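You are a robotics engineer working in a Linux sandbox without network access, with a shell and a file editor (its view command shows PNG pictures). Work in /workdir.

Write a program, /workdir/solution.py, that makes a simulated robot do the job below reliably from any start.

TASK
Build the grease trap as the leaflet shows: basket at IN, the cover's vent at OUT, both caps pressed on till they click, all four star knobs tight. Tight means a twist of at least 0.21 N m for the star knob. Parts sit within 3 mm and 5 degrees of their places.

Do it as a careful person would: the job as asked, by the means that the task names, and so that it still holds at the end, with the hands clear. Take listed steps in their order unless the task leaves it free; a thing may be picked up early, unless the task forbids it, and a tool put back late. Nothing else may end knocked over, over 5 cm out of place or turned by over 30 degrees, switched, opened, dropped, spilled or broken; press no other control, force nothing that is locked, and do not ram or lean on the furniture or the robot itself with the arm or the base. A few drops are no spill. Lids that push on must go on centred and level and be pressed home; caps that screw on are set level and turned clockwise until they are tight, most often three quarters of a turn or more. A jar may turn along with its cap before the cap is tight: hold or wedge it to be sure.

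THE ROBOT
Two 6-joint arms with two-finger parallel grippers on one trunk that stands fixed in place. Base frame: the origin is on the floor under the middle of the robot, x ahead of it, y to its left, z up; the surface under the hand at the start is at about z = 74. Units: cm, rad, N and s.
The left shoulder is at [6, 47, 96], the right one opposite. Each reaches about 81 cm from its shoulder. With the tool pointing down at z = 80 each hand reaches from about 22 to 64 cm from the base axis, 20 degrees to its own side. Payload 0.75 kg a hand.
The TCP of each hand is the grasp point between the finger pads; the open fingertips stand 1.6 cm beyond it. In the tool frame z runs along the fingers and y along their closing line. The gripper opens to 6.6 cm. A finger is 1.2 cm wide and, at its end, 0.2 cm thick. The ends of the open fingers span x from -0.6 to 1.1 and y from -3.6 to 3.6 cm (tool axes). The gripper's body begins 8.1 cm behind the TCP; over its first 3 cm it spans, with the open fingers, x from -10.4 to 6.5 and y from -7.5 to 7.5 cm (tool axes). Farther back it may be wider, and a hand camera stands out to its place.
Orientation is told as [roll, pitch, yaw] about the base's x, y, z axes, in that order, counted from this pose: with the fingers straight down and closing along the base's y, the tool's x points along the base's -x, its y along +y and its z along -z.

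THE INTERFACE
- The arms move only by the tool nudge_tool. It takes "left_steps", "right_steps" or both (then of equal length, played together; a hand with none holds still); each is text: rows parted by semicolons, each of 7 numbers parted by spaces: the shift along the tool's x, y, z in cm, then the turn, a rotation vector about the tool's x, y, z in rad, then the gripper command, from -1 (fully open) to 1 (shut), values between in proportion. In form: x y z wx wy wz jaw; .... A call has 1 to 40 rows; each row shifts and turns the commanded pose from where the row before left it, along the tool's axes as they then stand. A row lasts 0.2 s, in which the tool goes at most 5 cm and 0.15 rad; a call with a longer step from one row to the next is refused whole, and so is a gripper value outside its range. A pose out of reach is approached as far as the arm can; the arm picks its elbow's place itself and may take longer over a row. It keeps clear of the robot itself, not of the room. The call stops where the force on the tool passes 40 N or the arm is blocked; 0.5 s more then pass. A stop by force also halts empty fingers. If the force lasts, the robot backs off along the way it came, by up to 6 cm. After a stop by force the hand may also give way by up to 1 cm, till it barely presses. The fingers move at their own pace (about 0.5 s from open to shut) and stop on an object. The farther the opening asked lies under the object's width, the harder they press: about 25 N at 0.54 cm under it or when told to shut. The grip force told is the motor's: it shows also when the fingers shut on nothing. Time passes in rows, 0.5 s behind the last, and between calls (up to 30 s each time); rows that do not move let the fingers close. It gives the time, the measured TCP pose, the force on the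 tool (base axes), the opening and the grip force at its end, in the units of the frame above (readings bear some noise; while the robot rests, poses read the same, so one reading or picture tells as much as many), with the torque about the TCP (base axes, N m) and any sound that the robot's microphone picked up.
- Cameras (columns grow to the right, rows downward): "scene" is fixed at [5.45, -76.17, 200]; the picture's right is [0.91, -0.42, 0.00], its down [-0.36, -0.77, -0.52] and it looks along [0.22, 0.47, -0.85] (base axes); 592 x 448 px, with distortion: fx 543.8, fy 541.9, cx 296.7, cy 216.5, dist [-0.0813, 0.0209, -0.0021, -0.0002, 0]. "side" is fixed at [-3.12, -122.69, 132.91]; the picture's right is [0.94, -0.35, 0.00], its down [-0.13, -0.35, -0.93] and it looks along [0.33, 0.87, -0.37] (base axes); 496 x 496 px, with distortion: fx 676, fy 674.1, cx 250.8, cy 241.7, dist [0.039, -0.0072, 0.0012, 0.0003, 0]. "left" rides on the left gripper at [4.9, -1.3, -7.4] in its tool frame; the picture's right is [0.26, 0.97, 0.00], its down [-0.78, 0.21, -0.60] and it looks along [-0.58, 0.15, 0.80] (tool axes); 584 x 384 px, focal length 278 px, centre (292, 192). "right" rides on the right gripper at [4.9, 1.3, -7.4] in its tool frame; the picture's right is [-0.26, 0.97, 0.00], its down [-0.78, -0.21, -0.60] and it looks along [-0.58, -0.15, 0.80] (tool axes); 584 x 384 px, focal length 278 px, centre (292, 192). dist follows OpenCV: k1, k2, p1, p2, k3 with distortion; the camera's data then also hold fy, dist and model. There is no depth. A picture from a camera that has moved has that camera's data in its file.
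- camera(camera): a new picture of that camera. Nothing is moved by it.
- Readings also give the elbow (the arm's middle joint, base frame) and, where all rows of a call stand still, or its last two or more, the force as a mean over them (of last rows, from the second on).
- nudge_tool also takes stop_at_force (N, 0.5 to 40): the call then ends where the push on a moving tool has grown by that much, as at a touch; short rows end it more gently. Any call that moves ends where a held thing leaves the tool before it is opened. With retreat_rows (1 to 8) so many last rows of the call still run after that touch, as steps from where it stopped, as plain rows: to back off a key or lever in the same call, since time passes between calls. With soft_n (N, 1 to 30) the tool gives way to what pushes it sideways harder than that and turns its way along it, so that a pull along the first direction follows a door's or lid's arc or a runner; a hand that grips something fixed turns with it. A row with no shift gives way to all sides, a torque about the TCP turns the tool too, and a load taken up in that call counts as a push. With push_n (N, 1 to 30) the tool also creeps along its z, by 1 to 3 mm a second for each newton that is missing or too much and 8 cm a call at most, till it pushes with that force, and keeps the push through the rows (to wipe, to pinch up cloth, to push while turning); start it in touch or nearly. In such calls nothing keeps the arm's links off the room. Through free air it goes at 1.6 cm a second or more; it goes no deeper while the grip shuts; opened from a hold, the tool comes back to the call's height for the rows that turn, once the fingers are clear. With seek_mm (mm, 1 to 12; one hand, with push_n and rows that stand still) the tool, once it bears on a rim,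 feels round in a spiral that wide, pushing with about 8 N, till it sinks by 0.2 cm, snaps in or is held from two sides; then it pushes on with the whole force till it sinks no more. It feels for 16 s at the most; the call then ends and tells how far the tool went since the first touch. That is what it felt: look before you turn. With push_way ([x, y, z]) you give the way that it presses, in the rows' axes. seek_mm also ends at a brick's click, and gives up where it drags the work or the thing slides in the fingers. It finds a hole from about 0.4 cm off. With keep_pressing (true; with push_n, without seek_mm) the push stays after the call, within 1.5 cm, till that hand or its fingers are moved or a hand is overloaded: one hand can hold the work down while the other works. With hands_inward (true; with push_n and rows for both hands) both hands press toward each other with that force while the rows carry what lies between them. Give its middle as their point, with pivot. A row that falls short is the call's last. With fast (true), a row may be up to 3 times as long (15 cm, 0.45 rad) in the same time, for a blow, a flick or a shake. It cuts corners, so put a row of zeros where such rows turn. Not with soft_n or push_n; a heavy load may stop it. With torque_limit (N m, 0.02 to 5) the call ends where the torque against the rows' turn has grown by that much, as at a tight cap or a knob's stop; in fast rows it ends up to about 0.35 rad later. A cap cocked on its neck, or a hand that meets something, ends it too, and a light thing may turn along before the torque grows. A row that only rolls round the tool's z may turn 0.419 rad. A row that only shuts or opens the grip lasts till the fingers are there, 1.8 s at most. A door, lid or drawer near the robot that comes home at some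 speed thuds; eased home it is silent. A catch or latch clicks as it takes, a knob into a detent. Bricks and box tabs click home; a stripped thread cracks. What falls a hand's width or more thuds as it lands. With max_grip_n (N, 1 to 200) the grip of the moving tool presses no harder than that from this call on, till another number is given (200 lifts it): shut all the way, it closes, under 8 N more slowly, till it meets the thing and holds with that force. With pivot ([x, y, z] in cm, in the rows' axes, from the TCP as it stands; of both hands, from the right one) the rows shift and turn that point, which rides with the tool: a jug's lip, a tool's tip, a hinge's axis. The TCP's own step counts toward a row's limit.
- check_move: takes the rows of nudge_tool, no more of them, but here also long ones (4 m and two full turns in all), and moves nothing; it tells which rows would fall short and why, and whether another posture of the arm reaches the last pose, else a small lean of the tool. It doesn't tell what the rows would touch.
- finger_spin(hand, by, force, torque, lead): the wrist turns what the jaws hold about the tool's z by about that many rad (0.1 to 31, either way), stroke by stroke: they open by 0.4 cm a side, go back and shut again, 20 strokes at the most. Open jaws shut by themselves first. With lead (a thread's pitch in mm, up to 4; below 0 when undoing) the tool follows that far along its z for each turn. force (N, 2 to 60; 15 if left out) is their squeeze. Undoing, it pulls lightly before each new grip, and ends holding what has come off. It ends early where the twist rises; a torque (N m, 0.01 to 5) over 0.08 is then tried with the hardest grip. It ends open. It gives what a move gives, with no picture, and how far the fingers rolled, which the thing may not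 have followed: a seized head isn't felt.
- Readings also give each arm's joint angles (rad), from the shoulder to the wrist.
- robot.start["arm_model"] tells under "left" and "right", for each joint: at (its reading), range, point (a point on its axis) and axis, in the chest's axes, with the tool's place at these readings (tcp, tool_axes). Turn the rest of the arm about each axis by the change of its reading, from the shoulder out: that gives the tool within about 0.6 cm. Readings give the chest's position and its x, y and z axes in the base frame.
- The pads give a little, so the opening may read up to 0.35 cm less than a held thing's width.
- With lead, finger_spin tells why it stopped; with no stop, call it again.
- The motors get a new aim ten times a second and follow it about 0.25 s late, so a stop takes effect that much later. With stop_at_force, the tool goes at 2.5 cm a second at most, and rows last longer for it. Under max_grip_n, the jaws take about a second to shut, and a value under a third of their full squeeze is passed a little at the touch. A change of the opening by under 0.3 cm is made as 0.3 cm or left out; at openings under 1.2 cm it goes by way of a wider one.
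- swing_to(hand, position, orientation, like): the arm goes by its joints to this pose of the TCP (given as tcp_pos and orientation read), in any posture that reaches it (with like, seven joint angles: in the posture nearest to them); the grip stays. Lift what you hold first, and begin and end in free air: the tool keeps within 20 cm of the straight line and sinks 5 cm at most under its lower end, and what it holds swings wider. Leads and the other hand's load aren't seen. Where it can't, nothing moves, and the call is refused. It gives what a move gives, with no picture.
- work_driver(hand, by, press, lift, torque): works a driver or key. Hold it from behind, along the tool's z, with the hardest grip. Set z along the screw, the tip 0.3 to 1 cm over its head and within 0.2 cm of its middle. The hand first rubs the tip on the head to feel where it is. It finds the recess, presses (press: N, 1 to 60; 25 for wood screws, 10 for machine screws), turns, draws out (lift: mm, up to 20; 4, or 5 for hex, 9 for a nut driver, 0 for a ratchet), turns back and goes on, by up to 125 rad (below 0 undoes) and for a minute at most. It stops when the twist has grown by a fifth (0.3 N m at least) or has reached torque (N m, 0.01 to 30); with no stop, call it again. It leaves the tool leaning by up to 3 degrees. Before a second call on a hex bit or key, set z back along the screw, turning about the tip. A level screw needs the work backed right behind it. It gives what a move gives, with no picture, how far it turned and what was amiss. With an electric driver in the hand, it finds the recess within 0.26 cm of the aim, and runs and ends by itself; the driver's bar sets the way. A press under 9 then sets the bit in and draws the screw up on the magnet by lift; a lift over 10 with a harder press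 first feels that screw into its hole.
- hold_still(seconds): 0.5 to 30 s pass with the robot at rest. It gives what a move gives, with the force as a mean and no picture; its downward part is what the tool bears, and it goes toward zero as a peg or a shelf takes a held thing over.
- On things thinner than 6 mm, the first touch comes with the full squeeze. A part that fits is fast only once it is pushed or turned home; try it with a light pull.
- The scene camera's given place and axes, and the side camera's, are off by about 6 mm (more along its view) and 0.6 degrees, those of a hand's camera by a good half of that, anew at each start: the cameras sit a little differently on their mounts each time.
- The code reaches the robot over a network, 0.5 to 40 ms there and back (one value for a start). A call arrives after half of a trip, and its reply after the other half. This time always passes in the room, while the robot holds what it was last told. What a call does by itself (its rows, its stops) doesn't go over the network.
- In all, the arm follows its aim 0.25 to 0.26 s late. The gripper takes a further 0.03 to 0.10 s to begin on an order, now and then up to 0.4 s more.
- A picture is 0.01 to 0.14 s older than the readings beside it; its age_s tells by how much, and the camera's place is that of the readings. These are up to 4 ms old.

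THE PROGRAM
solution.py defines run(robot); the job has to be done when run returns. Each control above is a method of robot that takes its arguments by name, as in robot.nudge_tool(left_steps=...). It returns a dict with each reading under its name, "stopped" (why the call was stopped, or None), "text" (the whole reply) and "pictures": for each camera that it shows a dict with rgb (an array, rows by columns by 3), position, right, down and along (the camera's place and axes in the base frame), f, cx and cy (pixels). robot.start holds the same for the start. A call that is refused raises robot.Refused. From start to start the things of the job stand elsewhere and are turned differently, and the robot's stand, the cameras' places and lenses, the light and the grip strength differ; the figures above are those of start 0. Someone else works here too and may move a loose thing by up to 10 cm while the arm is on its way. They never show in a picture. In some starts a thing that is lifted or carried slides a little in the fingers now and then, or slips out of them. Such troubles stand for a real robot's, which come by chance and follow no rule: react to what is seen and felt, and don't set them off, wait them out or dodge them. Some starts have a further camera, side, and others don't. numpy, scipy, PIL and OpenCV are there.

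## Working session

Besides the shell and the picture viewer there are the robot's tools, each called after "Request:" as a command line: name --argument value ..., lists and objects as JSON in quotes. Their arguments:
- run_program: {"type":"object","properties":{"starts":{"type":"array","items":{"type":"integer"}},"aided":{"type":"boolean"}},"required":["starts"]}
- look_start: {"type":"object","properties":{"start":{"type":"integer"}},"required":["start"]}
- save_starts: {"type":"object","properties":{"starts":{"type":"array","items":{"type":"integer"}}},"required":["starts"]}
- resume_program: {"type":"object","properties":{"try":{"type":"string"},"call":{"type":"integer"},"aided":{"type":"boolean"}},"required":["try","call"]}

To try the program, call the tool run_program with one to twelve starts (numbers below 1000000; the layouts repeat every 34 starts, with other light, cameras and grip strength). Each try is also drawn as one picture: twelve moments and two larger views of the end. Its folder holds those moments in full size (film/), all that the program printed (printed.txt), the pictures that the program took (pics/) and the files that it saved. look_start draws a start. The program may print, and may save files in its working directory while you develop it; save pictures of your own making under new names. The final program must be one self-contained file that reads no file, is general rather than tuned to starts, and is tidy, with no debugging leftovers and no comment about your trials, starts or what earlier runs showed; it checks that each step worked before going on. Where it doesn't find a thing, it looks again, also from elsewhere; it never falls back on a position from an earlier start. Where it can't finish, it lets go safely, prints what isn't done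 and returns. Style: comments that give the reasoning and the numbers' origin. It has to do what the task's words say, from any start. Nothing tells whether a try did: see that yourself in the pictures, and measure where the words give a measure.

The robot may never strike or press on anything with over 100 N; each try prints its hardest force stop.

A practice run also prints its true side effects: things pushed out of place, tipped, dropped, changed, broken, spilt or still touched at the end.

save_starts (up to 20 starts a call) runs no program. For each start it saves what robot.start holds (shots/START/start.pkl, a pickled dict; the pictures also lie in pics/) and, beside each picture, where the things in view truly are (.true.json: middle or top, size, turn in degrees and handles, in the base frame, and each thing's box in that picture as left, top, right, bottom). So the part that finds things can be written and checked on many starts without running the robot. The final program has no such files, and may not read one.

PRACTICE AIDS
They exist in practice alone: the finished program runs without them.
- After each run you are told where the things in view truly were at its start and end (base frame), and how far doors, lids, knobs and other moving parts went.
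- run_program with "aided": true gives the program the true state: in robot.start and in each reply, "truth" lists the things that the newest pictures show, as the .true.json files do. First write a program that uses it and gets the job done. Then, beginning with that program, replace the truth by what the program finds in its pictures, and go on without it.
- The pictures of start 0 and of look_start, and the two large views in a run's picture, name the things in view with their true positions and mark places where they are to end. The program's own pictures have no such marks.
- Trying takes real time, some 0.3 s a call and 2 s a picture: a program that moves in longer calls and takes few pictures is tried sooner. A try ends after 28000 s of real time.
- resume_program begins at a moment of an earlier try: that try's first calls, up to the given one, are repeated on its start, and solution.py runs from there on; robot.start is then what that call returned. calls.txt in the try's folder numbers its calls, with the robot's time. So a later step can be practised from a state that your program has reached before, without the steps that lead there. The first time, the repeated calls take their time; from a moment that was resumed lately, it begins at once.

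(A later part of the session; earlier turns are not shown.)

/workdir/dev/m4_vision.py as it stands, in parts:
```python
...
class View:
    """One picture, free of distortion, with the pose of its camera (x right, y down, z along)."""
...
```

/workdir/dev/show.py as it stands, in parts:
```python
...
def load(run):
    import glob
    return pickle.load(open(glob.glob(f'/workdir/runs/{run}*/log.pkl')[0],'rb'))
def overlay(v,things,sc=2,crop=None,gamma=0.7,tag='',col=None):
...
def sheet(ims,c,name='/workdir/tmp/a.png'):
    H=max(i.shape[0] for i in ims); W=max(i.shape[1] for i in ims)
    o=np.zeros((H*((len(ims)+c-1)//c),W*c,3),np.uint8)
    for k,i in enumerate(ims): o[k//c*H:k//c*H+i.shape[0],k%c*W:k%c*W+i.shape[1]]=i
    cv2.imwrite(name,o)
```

```bash
cd /workdir; cat dev/m1_geom.py dev/m2_shape.py dev/m3_parts.py
```

```text
from types import SimpleNamespace

import cv2
import numpy as np
from scipy.spatial import ConvexHull
from scipy.spatial.transform import Rotation

# ======================================================================================
# Rigid motions. A pose is a 4 x 4 matrix; lengths are in cm.
# ======================================================================================
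X, Y, Z = np.eye(3)
DEG = np.pi / 180


def rot(vector):
    return cv2.Rodrigues(np.asarray(vector, float))[0]


def rotvec(R):
    return Rotation.from_matrix(R[:3, :3]).as_rotvec()


def frame(R=np.eye(3), p=(0, 0, 0)):
    T = np.eye(4)
    T[:3, :3], T[:3, 3] = R, p
    return T


def shift(*p):
    return frame(p=np.ravel(p))


def turn(vector, about=(0, 0, 0)):
    R = rot(vector)
    return frame(R, about - R @ about)


def inv(T):
    return frame(T[:3, :3].T, -T[:3, :3].T @ T[:3, 3])


def apply(T, points):
    return np.asarray(points) @ T[:3, :3].T + T[:3, 3]


def unit(v):
    return v / (np.linalg.norm(v, axis=-1, keepdims=True) + 1e-12)


def norm(v):
    return float(np.linalg.norm(v))


def wrap(angle, period=2 * np.pi):
    return (angle + period / 2) % period - period / 2


def flat(x, y, z, yaw):
    """The pose of a thing that stands level."""
    return frame(rot(Z * yaw), (x, y, z))


def yaw_of(T):
    return np.arctan2(T[1, 0], T[0, 0])


def tilt_of(T):
    return np.arccos(np.clip(T[2, 2], -1, 1))


def moved(T, step):
    """T shifted by step[:3] and turned by step[3:] about its own origin, in the outer axes."""
    return frame(rot(step[3:]) @ T[:3, :3], T[:3, 3] + step[:3])


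def step_to(A, B):
    """The step with moved(A, step) == B."""
    return np.r_[B[:3, 3] - A[:3, 3], rotvec(B[:3, :3] @ A[:3, :3].T)]


def spread(xy, z, tilt, yaw):
    """Covariance of a pose from its standard deviations in cm and degrees."""
    return np.diag(np.array([xy, xy, z, tilt * DEG, tilt * DEG, yaw * DEG]) ** 2)


def in_axes(cov, R):
    """A pose covariance told along the columns of R, in the outer axes."""
    B = np.kron(np.eye(2), R[:3, :3])
    return B @ cov @ B.T
from m1_geom import *
# ======================================================================================
# Shapes: unions of convex solids, with the edges that a camera can see on them.
# ======================================================================================


class Solid:
    """The convex body between two outlines whose corners answer each other."""

    def __init__(self, a, b, drawn=True):
        a, b = self.ends = np.array(a, float), np.array(b, float)
        self.corners = np.vstack([a, b])
        planes = ConvexHull(self.corners).equations
        self.planes = planes[np.unique(planes.round(5) + 0.0, axis=0, return_index=True)[1]]
        self.lines = [*zip(a, b), *zip(a, np.roll(a, -1, 0)), *zip(b, np.roll(b, -1, 0))] if drawn else []
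        self.rings, self.barrel = [], None


def prism(outline, axis, lo, hi, drawn=True):
    """An outline drawn out along x, y or z (0, 1, 2) and told in the other axes: (y, z), (z, x) or (x, y)."""
    order = np.argsort([(axis + 1) % 3, (axis + 2) % 3, axis])
    return Solid(*(np.c_[outline, np.full(len(outline), h)][:, order] for h in (lo, hi)), drawn)


def box(x0, x1, y0, y1, z0, z1, drawn=True):
    return prism([(x0, y0), (x1, y0), (x1, y1), (x0, y1)], 2, z0, z1, drawn)


def pipe(middle, axis, lo, hi, radius, bore=None):
    """A round solid. It shows its end circles and, as the view has it, two lines of outline."""
    angles = np.arange(12) * np.pi / 6
    solid = prism(middle + radius * np.c_[np.cos(angles), np.sin(angles)], axis, lo, hi, drawn=False)
    ends = [end.mean(0) for end in solid.ends]
    solid.rings = [(end, axis, r) for end in ends for r in (radius, bore) if r]
    solid.barrel = (*ends, radius)
    return solid


class Shape:
    """Solids, and flat marks on them (lines and rings), sampled every `pitch` cm along their edges."""

    def __init__(self, solids, pitch, lines=(), rings=(), like=None):
        self.solids, self.pitch = solids, pitch
        self.planes = np.vstack([s.planes for s in solids]).astype(np.float32)
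        self.first = np.cumsum([0] + [len(s.planes) for s in solids[:-1]])
        self.corners = np.vstack([s.corners for s in solids])
        self.middle = (self.corners.min(0) + self.corners.max(0)) / 2
        self.radius = np.linalg.norm(self.corners - self.middle, axis=1).max()
        self.barrels = [s.barrel for s in solids if s.barrel]
        edges = [line for s in solids for line in s.lines]
        lines = edges + list(lines)
        self.counts = like.counts if like else [max(1, round(norm(np.subtract(b, a)) / pitch)) for a, b in lines]
        points, tangents = [], []
        for (a, b), n in zip(lines, self.counts):
            along = np.subtract(b, a)
            points.append(a + np.outer((np.arange(n) + 0.5) / n, along))
            tangents.append(np.tile(unit(along), (n, 1)))
        for middle, axis, radius in [ring for s in solids for ring in s.rings] + list(rings):
            u, v = np.eye(3)[[(axis + 1) % 3, (axis + 2) % 3]]
            angles = np.linspace(0, 2 * np.pi, 32 if radius > 0.6 else 10, endpoint=False)[:, None]
            points.append(middle + radius * (np.cos(angles) * u + np.sin(angles) * v))
            tangents.append(np.cos(angles) * v - np.sin(angles) * u)
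        points, tangents = np.vstack(points), np.vstack(tangents)
        self.creases = like.creases if like else self.find_creases(points, tangents, sum(self.counts[:len(edges)]))
        self.points, self.tangents = points[self.creases], tangents[self.creases]

    def find_creases(self, points, tangents, count):
        """Where solids join flush or overlap, their edges are none of the whole shape."""
        u = unit(np.cross(tangents, [0.31, 0.57, 0.76]))
        v = np.cross(tangents, u)
        inside = sum((self.depth(points + 0.02 * (np.cos(a) * u + np.sin(a) * v)) > 0).astype(int)
                     for a in np.arange(24) * np.pi / 12 + 0.05)
        keep = (inside != 12) & (inside < 23)
        keep[count:] = inside[count:] < 23
        return keep

    def heights(self, points):
        return points.astype(np.float32) @ self.planes[:, :3].T + self.planes[:, 3]

    def depth(self, points):
        """How deep points lie in the shape; outside, minus (at most) their distance from it."""
        return -np.maximum.reduceat(self.heights(points), self.first, axis=1).min(1)

    def entry(self, eye, points, grow=0.0):
        """For the rays from eye (0) through points (1): where each first meets the shape, else inf."""
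        start = self.heights(eye[None]) - np.float32(grow)
        slope = (points - eye).astype(np.float32) @ self.planes[:, :3].T
        slope[slope == 0] = 1e-9
        at = -start / slope
        enter = np.maximum.reduceat(np.where(slope < 0, at, 0), self.first, axis=1)
        leave = np.minimum.reduceat(np.where(slope > 0, at, np.inf), self.first, axis=1)
        return np.where(enter < leave, enter, np.inf).min(1)

    def edges(self, eye):
        """All edge samples and their tangents for a camera at eye, hidden ones included."""
        points, tangents = [self.points], [self.tangents]
        for a, b, radius in self.barrels:
            along = unit(b - a)
            out = eye - a - along * ((eye - a) @ along)
            cos = min(radius / (norm(out) + 1e-9), 1.0)
            n = max(2, round(norm(b - a) / self.pitch + 0.01))
            for sign in (-1, 1):
                side = radius * (cos * unit(out) + sign * np.sqrt(1 - cos * cos) * np.cross(along, unit(out)))
                points.append(a + side + np.outer((np.arange(n) + 0.5) / n, b - a))
                tangents.append(np.tile(along, (n, 1)))
        return np.vstack(points), np.vstack(tangents)
from m2_shape import *
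# ======================================================================================
# The kit. All sizes were measured by fitting these shapes to close pictures of the parts.
# Each frame has z up when the part is built in, and x along the flow, from IN to OUT.
# ======================================================================================
BOTH = (-1, 1)
TABLE = 74.0
RIM = 12.8                                      # top of the tank's walls and flanges
FLOOR = 0.3                                     # the walls are as thick
SLOTS = (-4.0, -1.1, 1.8, 4.7)
CRADLE = -8.5
NOTCH = 12.85                                   # middle of the end walls
STUDS = [(x, y) for x in (-10.0, 10.0) for y in (-8.9, 8.9)]
STUD_TOP = 14.4
RISER = -3.25                                   # the tee's upright pipe, from its plate
VENT = 9.6
LID = 0.5                                       # thickness of the cover


def tank_shape():
    solids, lines = [box(-13, 13, -8, 8, 0, FLOOR), box(7.43, 11.8, -0.3, 0.3, FLOOR, 1.45)], []
    solids += [pipe(stud, 2, RIM, STUD_TOP - 0.05, 0.29) for stud in STUDS]
    for s in BOTH:
        solids += [box(-13, 13, s * 7.7, s * 8, FLOOR, RIM), box(-13, 13, s * 8, s * 9.88, RIM - 0.4, RIM),
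                   box(s * 12.7, s * 13, -7.7, 7.7, FLOOR, 7)]
        lines.append(((-13, s * 8, RIM), (13, s * 8, RIM)))        # the seam between wall and flange
        for u in BOTH:
            solids.append(prism([(u * 1.85, 7), (u * 7.7, 7), (u * 7.7, RIM), (u * 2.1, RIM), (u * 1.85, 12.4)],
                                0, s * 12.7, s * 13))
            for x in SLOTS:                                        # ribs, flared at the top
                a, b = x + u * 0.3, x + u * 0.55
                solids += [prism(outline, 1, s * 7.1, s * 7.7) for outline in (
                    [(FLOOR, a), (11.9, a), (11.9, b), (FLOOR, b)],
                    [(11.9, a), (12.66, a + u * 0.22), (12.66, a + u * 0.32), (11.9, b)])]
        lean = s * np.array([0, 0.62, 0.74, 0.3])                  # the cradle's walls form a funnel
        heights = (FLOOR, 1.95, 1.95, FLOOR)
        solids += [prism(list(zip(heights, CRADLE + s * 3.02 + lean)), 1, -4.03, 4.03),
                   prism(list(zip(s * 5.63 + lean, heights)), 0, CRADLE - 2.5, CRADLE + 2.5)]
    return Shape(solids, 0.8, lines)


def basket_shape():
    solids = [box(-2.9, 2.9, -5.5, 5.5, 0, 0.25), box(-0.6, 0.6, -5.5, 5.5, 10.7, 11.8)]
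    for s in BOTH:
        solids += [box(s * 2.65, s * 2.9, -5.5, 5.5, 0.25, 6), box(-2.65, 2.65, s * 5.25, s * 5.5, 0.25, 6),
                   box(-0.6, 0.6, s * 5.2, s * 5.5, 6, 10.7)]
    return Shape(solids, 0.4)


def plate_shape(low, high):
    """A baffle that is open between these heights."""
    solids = [box(-0.2, 0.2, s * 5.55, s * 7.55, low, high) for s in BOTH]
    solids += [box(-0.2, 0.2, -7.55, 7.55, a, b) for a, b in ((0, low), (high, 12.2)) if b > a]
    return Shape(solids, 0.4)


def fitting_shape(*inner):
    """A plate with a groove for the tank's wall and a stub outside (+x), and what it has inside."""
    cheeks = [prism([(0, s * 0.55), (6.4, s * 0.55), (6.4, s * 0.21), (0.5, s * 0.21), (0, s * 0.47)], 1, -2.6, 2.6)
              for s in BOTH]
    return Shape([box(-0.21, 0.21, -1.8, 1.8, 0.6, 6.4), *cheeks, pipe((0, 2.6), 0, 0.55, 2.6, 1.6, 1.38), *inner],
                 0.25)


def cover_shape():
    solids = [box(-13, 13, -9.9, 9.9, 0, LID), box(-4.45, 4.45, -0.68, 0.68, 3.0, 4.05),
              *(box(s * 3.05, s * 4.15, -0.6, 0.6, LID, 3.0) for s in BOTH),
              pipe((VENT, 0), 2, LID, 0.85, 1.5), pipe((VENT, 0), 2, 0.85, 1.85, 1.02, 0.72)]
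    label = [(-6.05, -6.53, LID), (6.05, -6.53, LID), (6.05, -3.5, LID), (-6.05, -3.5, LID)]
    return Shape(solids, 0.5, list(zip(label, np.roll(label, 1, 0))),
                 [(np.array([*stud, LID]), 2, 0.35) for stud in STUDS])


def knob_shape():
    lobes = np.array([(1.52, 0.14), (0.96, 0.56), (-0.96, 0.56), (-1.52, 0.14)])
    lobes = np.vstack([lobes, -lobes])
    solids = [prism(lobes @ rot(Z * k * np.pi / 3)[:2, :2], 2, 0.6, 1.6) for k in range(3)]
    return Shape(solids + [pipe((0, 0), 2, 0, 0.6, 0.8)], 0.15, rings=[(1.6 * Z, 2, 0.28)])


def rack_shape():
    """The board with the four plate slots and the two notched stands for the pipes."""
    solids = [box(-13, 13, -16, 16, 0, 0.8)]
    solids += [box(x + s * 0.4, x + s * 0.8, -0.5, 15.5, 0.8, 2.8) for x in RACK_SLOTS for s in BOTH]
    for x, notch, top in ((-8.0, 2.6, 6.3), (7.25, 6.4, 10.25)):
        solids.append(box(x - 0.15, x + 0.15, -12.4, -5.6, 0.8, notch))
        solids += [box(x - 0.15, x + 0.15, -9 + s * 1.85, -9 + s * 3.4, notch, top) for s in BOTH]
    return Shape(solids, 0.5)


RACK_SLOTS = (-10.55, -6.95, -3.35, 0.25)
SHAPES = {
    "tank": tank_shape(),
    "basket": basket_shape(),
    "weir plate": plate_shape(7.15, 10.2),
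    "scum plate": plate_shape(0, 3.5),
    "inlet pipe": fitting_shape(pipe((0, 2.6), 0, -2.6, -0.55, 1.6, 1.38)),
    "outlet tee": fitting_shape(pipe((0, 2.6), 0, -1.8, -0.55, 1.6), pipe((RISER, 0), 2, -4.8, 4.6, 1.6, 1.38)),
    "rodding cap": Shape([pipe((0, 0), 2, 0.7, 2.3, 1.83), pipe((0, 0), 2, 0, 0.7, 1.3)], 0.2),
    "cover": cover_shape(),
    "star knob": knob_shape(),
    "vent cap": Shape([pipe((0, 0), 2, 0, 1.6, 1.42)], 0.2),
    "rack": rack_shape(),
    "board": Shape([box(-14, 14, -16, 16, 0, 0.8)], 0.8),
}
```

```bash
cd /workdir; cat dev/m4_vision.py dev/m5_arm.py; cat solution.py; cat dev/show.py
```

```text
from m2_shape import *
# ======================================================================================
# Seeing: a shape's pose is found by laying its edges on the edges of a picture.
# ======================================================================================


class View:
    """One picture, free of distortion, with the pose of its camera (x right, y down, z along)."""

    def __init__(self, picture, pose=None):
        rgb = np.ascontiguousarray(picture["rgb"])
        self.f = np.array([picture["f"], picture.get("fy", picture["f"])])
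        self.centre = np.array([picture["cx"], picture["cy"]]) - 0.5      # pixel i spans i to i + 1
        if "dist" in picture:
            K = np.array([[self.f[0], 0, self.centre[0]], [0, self.f[1], self.centre[1]], [0, 0, 1]])
            rgb = cv2.undistort(rgb, K, np.array(picture["dist"], float))
        self.rgb = rgb.astype(np.float32)
        self.size = np.array(rgb.shape[1::-1])
        told = frame(np.c_[picture["right"], picture["down"], picture["along"]], picture["position"])
        self.pose = frame(rot(rotvec(told)), told[:3, 3]) if pose is None else pose
        self.free = np.ones(rgb.shape[:2], bool)        # False where the fingers are
        # Colour gradients at twice the resolution, as a share of the brightness around them, so that
        # edges count alike in light and shade.
        fine = cv2.GaussianBlur(cv2.resize(self.rgb, None, fx=2, fy=2, interpolation=cv2.INTER_CUBIC), (0, 0), 1.2)
        gx, gy = (cv2.Sobel(fine, cv2.CV_32F, *d, ksize=1) for d in ((1, 0), (0, 1)))
        mean = np.full((1, 3), 1 / 3, np.float32)
        self.tensor = cv2.merge([cv2.transform(g, mean) for g in (gx * gx, gx * gy, gy * gy)])
        self.light = cv2.GaussianBlur(cv2.transform(self.rgb, mean), (0, 0), 3) + 40

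    def project(self, points):
        local = apply(inv(self.pose), points)
        return local[..., :2] / np.maximum(local[..., 2:], 0.5) * self.f + self.centre

    def rays(self, pixels):
        pixels = np.asarray(pixels, float)
        local = np.concatenate([(pixels - self.centre) / self.f, np.ones(pixels.shape[:-1] + (1,))], -1)
        return local @ self.pose[:3, :3].T

    def on_plane(self, pixels, z):
        rays = self.rays(pixels)
        return self.pose[:3, 3] + rays * (z - self.pose[2, 3]) / np.minimum(rays[..., 2:], -1e-3)

    def shows(self, pixels, rim=3):
        inside = ((pixels >= rim) & (pixels < self.size - 1 - rim)).all(-1)
        index = np.clip(np.rint(pixels), 0, self.size - 1).astype(int)
        return inside & self.free[index[..., 1], index[..., 0]]

    def silhouette(self, bodies):
        """The pixels that convex bodies cover, each given by its corners."""
        mask = np.zeros(self.free.shape, np.uint8)
        for corners in bodies:
            if ((corners - self.pose[:3, 3]) @ self.pose[:3, 2]).max() > 0.5:
                cv2.fillConvexPoly(mask, cv2.convexHull(np.rint(self.project(corners)).astype(np.int32)), 1)
        return mask

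    def blank(self, bodies, rim):
        self.free &= cv2.dilate(self.silhouette(bodies), np.ones((2 * rim + 1, 2 * rim + 1), np.uint8)) == 0

    def hidden(self, points, things, grow=0.0):
        """Which points lie behind one of the things, given as (shape, pose)."""
        eye = self.pose[:3, 3]
        rays = points - eye
        length = np.linalg.norm(rays, axis=1)
        hidden = np.zeros(len(points), bool)
        for shape, T in things:
            to = apply(T, shape.middle) - eye
            along = np.clip(rays @ to / length, 0, length)
            near = np.flatnonzero(~hidden & (to @ to - 2 * along * (rays @ to) / length + along ** 2
                                             < (shape.radius + abs(grow)) ** 2))
            if len(near):
                back = inv(T)
                met = shape.entry(apply(back, eye), apply(back, points[near]), grow)
                hidden[near] = met < 1 - max(grow, 0) * 3 / length[near]
        return hidden

    def visible_edges(self, shape, T, others=()):
        """Indices into shape.edges of the samples that the picture should show."""
        points, tangents = shape.edges(apply(inv(T), self.pose[:3, 3]))
        points, tangents = apply(T, points), tangents @ T[:3, :3].T
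        rays = points - self.pose[:3, 3]
        index = np.flatnonzero(self.shows(self.project(points)) & (rays @ self.pose[:3, 2] > 2)
                               & (np.abs((unit(rays) * tangents).sum(1)) < 0.97))
        index = index[~self.hidden(points[index], [(shape, T)], -0.012)]
        index = index[~self.hidden(points[index], others, 0.05)]
        return index, points[index], tangents[index]

    def normals(self, points, tangents):
        """Pixels of edge samples, their normals there, and the move along these for a cm in space."""
        pixels = self.project(points)
        along = unit(self.project(points + 0.01 * tangents) - pixels)
        normals = np.c_[along[:, 1], -along[:, 0]]
        depth = (points - self.pose[:3, 3]) @ self.pose[:3, 2]
        local = np.c_[normals * self.f, -(normals * (pixels - self.centre)).sum(1)] / depth[:, None]
        return pixels, normals, local @ self.pose[:3, :3].T

    def peaks(self, pixels, normals, reach):
        """Edges of the picture that cross the normals: strength (0 to 1) and offset, per half pixel."""
        offsets = np.arange(-2 * reach - 1, 2 * reach + 2) / 2
        at = (pixels[:, None] + offsets[:, None] * normals[:, None]).astype(np.float32)
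        side = np.c_[-normals[:, 1], normals[:, 0]].astype(np.float32)[:, None]
        tensor = sum(cv2.remap(self.tensor, 2 * (at + s * side) + 0.5, None, cv2.INTER_LINEAR)
                     for s in (-1.2, 0, 1.2)) / 3
        nx, ny = normals.T.astype(np.float32)
        across = (tensor * np.c_[nx * nx, 2 * nx * ny, ny * ny][:, None]).sum(2)
        lengthwise = tensor[..., 0] + tensor[..., 2] - across
        slope = np.sqrt(np.maximum(across, 0))
        before, here, after = slope[:, :-2], slope[:, 1:-1], slope[:, 2:]
        # A true edge runs the way the model's does; 4 % of the brightness per pixel counts as half sure.
        light = cv2.remap(self.light, at, None, cv2.INTER_LINEAR, borderMode=cv2.BORDER_REPLICATE)
        clear = np.sqrt(np.maximum(across - 4 * lengthwise, 0)) / light
        clear = (clear * self.shows(at, 1))[:, 1:-1]
        strength = clear ** 2 / (clear ** 2 + 0.04 ** 2) * ((here >= before) & (here > after))
        between = np.clip(0.25 * (before - after) / np.minimum(before - 2 * here + after, -1e-6), -0.25, 0.25)
        return strength, offsets[1:-1] + between


def edge_samples(shape, T, views, others, most):
    """The visible edge samples in each view, and how far a step of the pose moves them across, in pixels."""
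    samples = []
    for view in views:
        _, points, tangents = view.visible_edges(shape, T, others)
        if len(points) > most:
            keep = np.linspace(0, len(points) - 1, most).astype(int)
            points, tangents = points[keep], tangents[keep]
        if len(points):
            pixels, normals, slopes = view.normals(points, tangents)
            samples.append((view, pixels, normals, np.c_[slopes, np.cross(points - T[:3, 3], slopes)]))
    return samples


def search(shape, T, cov, views, others, starts, keep):
    """The best few poses within the spread cov about T.

    For steps this small every edge sample just slides along its normal, so the picture is read once, along
    these normals, and many starting poses climb at the same time on ever less blurred copies of it."""
    samples = edge_samples(shape, T, views, others, 350)
    if not samples:
        return []
    J = np.vstack([s[3] for s in samples]).astype(np.float32)
    reach = int(np.clip(2.7 * np.percentile(np.sqrt(((J @ cov) * J).sum(1)), 85) + 3, 5, 60))
    strength = np.vstack([view.peaks(pixels, normals, reach)[0] for view, pixels, normals, _ in samples])
    offsets = (np.arange(strength.shape[1], dtype=np.float32) - 2 * reach) / 2
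    rows = np.arange(len(J)) * strength.shape[1]
    JJ = (J[:, :, None] * J[:, None]).reshape(-1, 36)
    prior = np.linalg.inv(cov)
    steps = np.random.default_rng(0).standard_normal((starts, 6)) @ np.linalg.cholesky(cov).T
    steps[0] = 0
    for blur in np.geomspace(max(reach / 7, 1.3), 0.9, 4):
        kernel = np.exp(-0.5 * (np.arange(-int(6 * blur), int(6 * blur) + 1) / (2 * blur)) ** 2)[None]
        mass, pull = (cv2.filter2D(a, -1, kernel, borderType=cv2.BORDER_CONSTANT).ravel()
                      for a in (strength, strength * offsets))
        for _ in range(5):
            slide = steps.astype(np.float32) @ J.T
            at = rows + np.clip(np.rint(2 * slide + 2 * reach), 0, 4 * reach).astype(int)
            near = np.maximum(mass[at], 0) * (np.abs(slide) < reach)
            weight = near / (near + 0.3) / (near + 0.3) / (6 * blur ** 2)
            A = (weight * near @ JJ).reshape(-1, 6, 6) + prior
            steps = np.linalg.solve(A, (weight * pull[at] @ J)[..., None])[..., 0]
    score = np.minimum(near, 1).sum(1) - 2 * ((steps @ prior) * steps).sum(1)
    best = []
    for k in np.argsort(-score):
        if all(np.percentile(np.abs(slide[k] - slide[j]), 85) > 2 for j in best):
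            best.append(k)
            if len(best) == keep:
                break
    return [moved(T, steps[k]) for k in best]


def refine(shape, T, mean, cov, views, others):
    """Pull the shape's edges onto the nearest ones in the pictures, to a fraction of a pixel."""
    prior = np.linalg.inv(cov)
    for blurs in ((2.0, 1.6, 1.3, 1.0), (1.2, 0.9, 0.7, 0.7, 0.7)):
        samples = edge_samples(shape, T, views, others, 700)
        if not samples:
            return None
        J = np.vstack([s[3] for s in samples])
        strength, offsets = (np.vstack(a) for a in zip(*(v.peaks(p, n, 5) for v, p, n, _ in samples)))
        step, home = np.zeros(6), step_to(T, mean)
        for blur in blurs:
            near = strength * np.exp(-0.5 * ((offsets - (J @ step)[:, None]) / blur) ** 2)
            mass = near.sum(1)
            # Samples of one edge err together, so each counts as if it were off by 1.2 pixels.
            weight = 1 / (mass + 0.2) / 1.2 ** 2
            info = (J * (weight * mass)[:, None]).T @ J
            step = np.linalg.solve(info + prior, J.T @ (weight * (near * offsets).sum(1)) + prior @ home)
        T = moved(T, step)
    off = step_to(mean, T)
    share = np.minimum(mass, 1).mean()
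    return SimpleNamespace(pose=T, info=info, cov=np.linalg.inv(info + prior), share=share, count=len(J),
                           score=len(J) * (share - 0.25) - off @ prior @ off)


def fit(shape, T, cov, views, others=(), starts=48, keep=3):
    """The pose of a shape that is expected at T with the spread cov. `share` of its edges were found."""
    best = None
    for rough in search(shape, T, cov, views, others, starts, keep) if starts else [T]:
        found = refine(shape, rough, T, cov, views, others)
        if found and (best is None or found.score > best.score):
            best = found
    return best
from m4_vision import *
from m3_parts import *
# ======================================================================================
# The arms. Lengths and ranges are those of robot.start["arm_model"], the hand's from its pictures.
# ======================================================================================
DOWN = np.diag([-1.0, 1.0, -1.0])               # the tool's axes at orientation [0, 0, 0]
UPPER_ARM, FOREARM, HAND, KINK = 30.58, 30.0, 20.0, 0.1958
# The joints: waist, shoulder, elbow, forearm roll, wrist pitch, hand roll. The limits keep clear of the stops,
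# of the stretched elbow and of the straight wrist, where small moves of the tool need large ones of the joints.
LOWEST = np.array([-2.0, -1.6, KINK + 0.40, -2.3, 0.22, -2.92])
HIGHEST = np.array([2.4, 1.14, 2.85, 2.3, 2.08, 2.92])
# Friction holds each joint this far (rad) behind its aim, as seen in slow moves to and fro.
PLAY = np.array([5.0, 11.8, 6.8, 2.3, 2.0, 4.5]) / 1000
OPEN = 6.6


def chain(side, q):
    """The tool's pose, and a point on and the way of each joint's axis; side is 1 for right, -1 for left."""
    waist = rot(Z * side * q[0])
    shoulder = np.array([6, -47 * side, 96.0])
    elbow = shoulder + waist @ [UPPER_ARM * np.sin(q[1] + KINK), 0, UPPER_ARM * np.cos(q[1] + KINK)]
    forearm = waist @ rot(Y * (q[1] + q[2])) @ rot(Z * side * q[3])
    wrist = elbow + FOREARM * forearm[:, 2]
    hand = forearm @ rot(Y * q[4]) @ rot(Z * side * q[5])
    axes = [side * Z, waist[:, 1], waist[:, 1], side * forearm[:, 2], forearm[:, 1], side * hand[:, 2]]
    return (frame(hand, wrist + HAND * hand[:, 2]), np.array([shoulder, shoulder, elbow, wrist, wrist, wrist]),
            np.array(axes))


def angles(side, T):
    """Joint angles, elbow up, for tool poses (..., 4, 4); beyond reach the elbow comes out straight."""
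    wrist = T[..., :3, 3] - HAND * T[..., :3, 2] - [6, -47 * side, 96]
    length = np.linalg.norm(wrist, axis=-1)
    waist = np.arctan2(wrist[..., 1], wrist[..., 0])
    lean = np.arctan2(np.hypot(wrist[..., 0], wrist[..., 1]), wrist[..., 2])
    upper, fore = (np.arccos(np.clip((a * a + length ** 2 - b * b) / (2 * a * length), -1, 1))
                   for a, b in ((UPPER_ARM, FOREARM), (FOREARM, UPPER_ARM)))
    c, s = np.cos(waist)[..., None], np.sin(waist)[..., None]
    out, across, up = c * T[..., 0, :3] + s * T[..., 1, :3], c * T[..., 1, :3] - s * T[..., 0, :3], T[..., 2, :3]
    c, s = np.cos(lean + fore)[..., None], np.sin(lean + fore)[..., None]
    under, along = c * out - s * up, s * out + c * up
    return np.stack([side * waist, lean - upper - KINK, upper + fore + KINK,
                     side * np.arctan2(across[..., 2], under[..., 2]), np.arccos(np.clip(along[..., 2], -1, 1)),
                     side * np.arctan2(along[..., 1], -along[..., 0])], -1)


def finger_outline(side, opening, z, x0, x1, inner, outer):
    return [(x, side * (opening / 2 + y), z) for x, y in ((x1, inner), (x1, outer), (x0, outer), (x0, inner))]


# Cross sections of a finger: z, x from and to, and its inner and outer face counted from the pad.
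FINGER = ((1.59, -0.03, 0.98, 0, 0.11), (-3.0, -1.7, 1.85, 0.457, 2.24), (-4.3, -2.3, 2.4, 0.55, 2.95),
          (-6.6, -2.65, 2.65, 0.7, 2.95))


def finger_solids(opening):
    return [Solid(finger_outline(s, opening, *a), finger_outline(s, opening, *b), drawn=False)
            for s in BOTH for a, b in zip(FINGER, FINGER[1:])]


def finger_tips(opening):
    """The tapered ends of the fingers, by which a hand's camera finds its own place on the hand."""
    solids = finger_solids(opening)[::3]
    return Shape(solids, 0.15, [line for s in solids for line in (*zip(*s.ends), s.ends[0][[0, 3]])])


class Arm:
    """One arm. The motors' readings are off by a few degrees, but by the same few all through a run:
    with `offsets` added they give the true joint angles `q` and the true pose `tool`."""

    def __init__(self, robot, name):
        self.robot, self.name, self.side = robot, name, 1 if name == "right" else -1
        self.shoulder = np.array([6, -47 * self.side, 96.0])
        self.offsets = np.zeros(6)
        self.lag = np.zeros(6)                  # how far each joint's aim is ahead of the joint
        self.jaw = OPEN                         # the opening asked for
        self.held = None
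        self.note(robot.start)
        self.told_mount = inv(self.read) @ View(robot.start["pictures"][name]).pose
        self.mount = self.told_mount

    def note(self, reply):
        self.reply = reply
        orientation = Rotation.from_euler("xyz", reply[self.name + "_orientation"]).as_matrix()
        self.read = frame(orientation @ DOWN, reply[self.name + "_tcp_pos"])
        self.opening = reply[self.name + "_opening"]
        self.force = np.array(reply[self.name + "_ft_force"])

    @property
    def q(self):
        return angles(self.side, self.read) + self.offsets

    @property
    def tool(self):
        return chain(self.side, self.q)[0]

    def joints(self, T):
        return angles(self.side, T)

    def margin(self, T):
        """How far (rad) the joints are from their limits at these poses; below 0 they are out of reach."""
        q = self.joints(T) - self.offsets
        return np.minimum(q - LOWEST, HIGHEST - q).min(-1)

    def picture(self):
        picture = self.robot.camera(camera=self.name)["pictures"][self.name]
        view = View(picture)
        self.read = view.pose @ inv(self.told_mount)
        view.arm, view.read, view.opening = self, self.read, self.opening
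        self.pose_view(view)
        return view

    def pose_view(self, view):
        """Give a picture of this arm its true camera pose, and blank out the fingers."""
        view.tool = chain(self.side, angles(self.side, view.read) + self.offsets)[0]
        view.pose = view.tool @ self.mount
        view.free[:] = True
        view.blank([apply(view.tool, solid.corners) for solid in finger_solids(view.opening)], 3)

    def send(self, rows, **options):
        """Rows of shift and turn, at most 40 to a call, till one is stopped."""
        jaw = 1 - 2 * self.jaw / OPEN
        lines = [" ".join(f"{v:.5f}" for v in (*row, jaw)) for row in rows]
        for k in range(0, len(lines), 40):
            self.note(self.robot.nudge_tool(**{self.name + "_steps": ";".join(lines[k:k + 40])}, **options))
            if self.reply["stopped"]:
                return False
        return True

    def follow(self, path, pace=3.0, rest=1, **options):
        """Go through joint angles at `pace` cm a row. Each joint's aim leads by the play on the side it moves
        to; so the tool arrives within about a millimetre instead of a centimetre. False if it was stopped."""
        start = self.q
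        path = np.array([start, *path])
        lags, last = [self.lag], start
        for q in path[1:]:
            moves = np.abs(q - last) > 0.0008           # half a step of the encoders
            lags.append(np.where(moves, np.sign(q - last) * PLAY, lags[-1]))
            last = np.where(moves, q, last)
        aims = path - self.offsets + lags
        # Time the rows by the larger of the tool's way and turn; the last ones slow down, so nothing overshoots.
        poses = [chain(self.side, q)[0] for q in aims]
        gaps = [max(norm(b[:3, 3] - a[:3, 3]) / pace, norm(rotvec(inv(a) @ b)) / (0.045 * pace), 1e-6)
                for a, b in zip(poses, poses[1:])]
        times = np.r_[0, np.cumsum(gaps)]
        ends = [t for t in (0.45, times[-1] - 0.6, times[-1] - 0.15) if 0 < t < times[-1] > 1.2] + [times[-1]]
        if times[-1] > 1.2:
            ends = [*np.linspace(ends[0], ends[1], int(ends[1] - ends[0]) + 2), *ends[2:]]
        rows, pose = [], poses[0]
        for t in ends:
            aim = chain(self.side, [np.interp(t, times, column) for column in aims.T])[0]
            step = inv(pose) @ aim
            parts = int(max(norm(step[:3, 3]) / 4.9, norm(rotvec(step)) / 0.148)) + 1
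            spin = rotvec(step) / parts
            rows += [np.r_[rot(-k * spin) @ step[:3, 3] / parts, spin] for k in range(parts)]
            pose = aim
        done = self.send(rows + [np.zeros(6)] * rest, **options)
        # A joint that has not stirred has taken up only as much play as its aim has moved.
        stuck = (np.abs(self.q - start) < 0.002) & (np.abs(path - start).max(0) < 0.02)
        self.lag = np.clip(lags[-1] + stuck * (path[-1] - self.q), -PLAY, PLAY) if done else np.zeros(6)
        return done

    def line(self, *poses):
        """Joint angles along straight lines from the tool's pose through these."""
        return self.joints(lines_through(self.tool, *poses))

    def move(self, *poses, **options):
        return self.follow(self.line(*poses), **options)

    def settle(self, T, within=0.08, point=(0, 0, 0)):
        """Correct the pose till this point of the tool is within so many cm of its place."""
        for _ in range(4):
            if norm(apply(self.tool, point) - apply(T, point)) < within and norm(rotvec(inv(T) @ self.tool)) < 0.01:
                break
            self.follow([self.joints(T)], pace=1.0)

    def grip(self, opening, force=200):
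        self.jaw = opening
        self.send([np.zeros(6)] * 3, max_grip_n=force)


def lines_through(*poses, every=1.5):
    """Poses along straight lines through these, the first left out."""
    out = []
    for A, B in zip(poses, poses[1:]):
        step = step_to(A, B)
        n = int(max(norm(step[:3]) / every, norm(step[3:]) / (0.07 * every))) + 1
        out += [moved(A, step * (k + 1) / n) for k in range(n)]
    return np.array(out)
import sys,pickle; sys.path.insert(0,'/workdir/dev')
from m5_arm import *
np.set_printoptions(precision=2,suppress=True,linewidth=200)
def aim(arm,eye,at,down):
    z=unit(np.array(at,float)-eye); x=unit(np.cross(down,z))
    return frame(np.c_[x,np.cross(z,x),z],eye)@inv(arm.mount)
def run(robot):
    sys.stdout=open('out.txt','w'); log=[]
    A={h:Arm(robot,h) for h in('left','right')}
    def pic(c,tag):
        p=robot.camera(camera=c); d=dict(p['pictures'][c]); d.update(cam=c,tag=tag,truth=p.get('truth'),r={k:v for k,v in a.reply.items() if k not in('pictures','text')}); log.append(d)
    def jgo(a,T):
        q=a.joints(T); print(a.name,a.margin(T),q); a.follow(np.linspace(a.q,q,12)[1:],pace=4.5)
    for h,a in A.items():
        s=a.side; jgo(a,aim(a,np.array([40,-s*46,116]),(40+14,-s*46,74),(1,0,0)))
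    pic('scene','s')
    for h,a in A.items():
        s=a.side
        for x,y in((40,-s*46),(52,-s*36),(44,-s*12),(40,-s*46)):
            jgo(a,aim(a,np.array([x,y,116]),(x+14,y,74),(1,0,0))); 
            if len([d for d in log if d['cam']==h])<3: pic(h,'survey')
        for k in range(3):
            T=moved(a.tool,np.r_[np.random.randn(3)*.7,np.random.randn(3)*.02]); c=a.reply['clock']; a.settle(T); print(step_to(T,a.tool),a.reply['clock']-c)
    pickle.dump(log,open('log.pkl','wb'))
from m4_vision import *
import pickle
np.set_printoptions(precision=2,suppress=True,linewidth=160)
def load(run):
    import glob
    return pickle.load(open(glob.glob(f'/workdir/runs/{run}*/log.pkl')[0],'rb'))
def overlay(v,things,sc=2,crop=None,gamma=0.7,tag='',col=None):
    im=(255*(v.rgb[:,:,::-1]/255)**gamma).astype(np.uint8).copy()
    e=cv2.morphologyEx(v.free.astype(np.uint8),cv2.MORPH_GRADIENT,np.ones((2,2)))>0
    im[e]=(255,0,255)
    im=cv2.resize(im,None,fx=sc,fy=sc,interpolation=cv2.INTER_CUBIC)
    cols=[(0,0,255),(0,255,0),(255,0,255),(0,255,255),(255,255,0),(0,128,255)]
    for k,(sh,T) in enumerate(things):
        _,P,t=v.visible_edges(sh,T,[o for j,o in enumerate(things) if j!=k])
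        a=(v.project(P-t*0.08*sh.pitch)+.5)*sc-.5; b=(v.project(P+t*0.08*sh.pitch)+.5)*sc-.5
        for p,q in zip(a,b): cv2.line(im,tuple((p*16).astype(int)),tuple((q*16).astype(int)),col or cols[k%6],1,cv2.LINE_AA,4)
    if crop: im=im[int(crop[1]*sc):int(crop[3]*sc),int(crop[0]*sc):int(crop[2]*sc)].copy()
    cv2.putText(im,str(tag),(3,14),0,0.5,(0,255,255),1)
    return im
def sheet(ims,c,name='/workdir/tmp/a.png'):
    H=max(i.shape[0] for i in ims); W=max(i.shape[1] for i in ims)
    o=np.zeros((H*((len(ims)+c-1)//c),W*c,3),np.uint8)
    for k,i in enumerate(ims): o[k//c*H:k//c*H+i.shape[0],k%c*W:k%c*W+i.shape[1]]=i
    cv2.imwrite(name,o)
```

```bash
cd /workdir; export OMP_NUM_THREADS=1; rm -f tmp/a.png; cat > tmp/t8.py <<'E'
import sys; sys.path.insert(0,'/workdir/dev')
from show import *
ims=[]
for s in (11,12,29):
    L=load(f'011_start{s}')
    for d in L:
        if d['cam']!='scene' and len([1 for i in ims if i[0]==(s,d['cam'])])<1:
            ims.append(((s,d['cam']),overlay(View(d),[],1,tag=f"{s} {d['cam']}")))
sheet([i[1] for i in ims],2)
E
python tmp/t8.py; ls shots/11 shots/11/pics; python -c "
import json;print(json.dumps(json.load(open('/workdir/shots/11/pics/000_scene.true.json')))[:3500])"
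```

```text
shots/11:
pics
start.pkl

shots/11/pics:
000_left.json
000_left.png
000_left.true.json
000_right.json
000_right.png
000_right.true.json
000_scene.json
000_scene.png
000_scene.true.json
000_side.json
000_side.png
000_side.true.json
{"time_s": 0.0, "things": [{"name": "grease trap tank", "centre": [59.1, -7.9, 81.2], "size": [26.0, 19.8, 14.4], "yaw": 1.0, "tilt": 0, "foot_top_z": [74.0, 88.4], "box": [274, 117, 384, 202]}, {"name": "strainer basket", "centre": [60.8, -45.1, 80.7], "size": [5.8, 11.0, 11.8], "yaw": 79.0, "tilt": 0, "foot_top_z": [74.8, 86.6], "box": [359, 227, 413, 274]}, {"name": "weir plate", "centre": [62.4, -28.4, 80.9], "size": [0.4, 15.1, 12.2], "yaw": -94.0, "tilt": 0, "foot_top_z": [74.8, 87.0], "box": [335, 178, 396, 217]}, {"name": "scum plate", "centre": [61.9, -35.6, 80.9], "size": [0.4, 15.1, 12.2], "yaw": -94.0, "tilt": 0, "foot_top_z": [74.8, 87.0], "box": [343, 196, 406, 236]}, {"name": "weir plate", "centre": [62.2, -32.0, 80.9], "size": [0.4, 15.1, 12.2], "yaw": -94.0, "tilt": 0, "foot_top_z": [74.8, 87.0], "box": [339, 187, 401, 226]}, {"name": "scum plate", "centre": [61.6, -39.2, 80.9], "size": [0.4, 15.1, 12.2], "yaw": -94.0, "tilt": 0, "foot_top_z": [74.8, 87.0], "box": [346, 206, 413, 247]}, {"name": "inlet pipe", "centre": [45.8, -29.6, 79.2], "size": [5.2, 5.2, 6.4], "yaw": -94.0, "tilt": 0, "foot_top_z": [76.0, 82.4], "box": [301, 209, 315, 230]}, {"name": "outlet tee", "centre": [42.0, -64.0, 76.3], "size": [7.5, 5.2, 11.2], "yaw": 132.0, "tilt": 90, "foot_top_z": [72.6, 80.0], "box": [308, 329, 363, 376]}, {"name": "grease trap cover", "centre": [69.6, 23.9, 76.8], "size": [26.0, 19.8, 4.1], "yaw": -108.0, "tilt": 0, "foot_top_z": [74.8, 78.9], "box": [298, 102, 353, 127]}, {"name": "rodding cap", "centre": [40.7,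 21.1, 75.9], "size": [3.7, 3.7, 2.3], "yaw": -21.0, "tilt": 0, "foot_top_z": [74.8, 77.1], "box": [243, 127, 254, 138]}, {"name": "star knob", "centre": [55.1, 44.5, 74.8], "size": [3.0, 2.8, 1.6], "yaw": 61.0, "tilt": 0, "foot_top_z": [74.0, 75.6], "box": [270, 97, 278, 103]}, {"name": "star knob", "centre": [41.6, 44.1, 74.8], "size": [3.0, 2.8, 1.6], "yaw": -75.0, "tilt": 0, "foot_top_z": [74.0, 75.6], "box": [236, 101, 245, 108]}, {"name": "star knob", "centre": [48.9, 29.3, 75.6], "size": [3.0, 2.8, 1.6], "yaw": 154.0, "tilt": 0, "foot_top_z": [74.8, 76.4], "box": [262, 115, 271, 122]}, {"name": "star knob", "centre": [42.6, 33.8, 75.6], "size": [3.0, 2.8, 1.6], "yaw": -70.0, "tilt": 0, "foot_top_z": [74.8, 76.4], "box": [243, 111, 252, 118]}, {"name": "vent cap", "centre": [46.6, 12.3, 75.6], "size": [2.9, 2.9, 1.6], "yaw": 28.0, "tilt": 0, "foot_top_z": [74.8, 76.4], "box": [267, 140, 275, 149]}, {"name": "lid board", "centre": [55.1, 25.0, 74.4], "size": [28.0, 32.0, 0.8], "yaw": -90.0, "tilt": 0, "foot_top_z": [74.0, 74.8], "box": [235, 101, 317, 154]}]}
```

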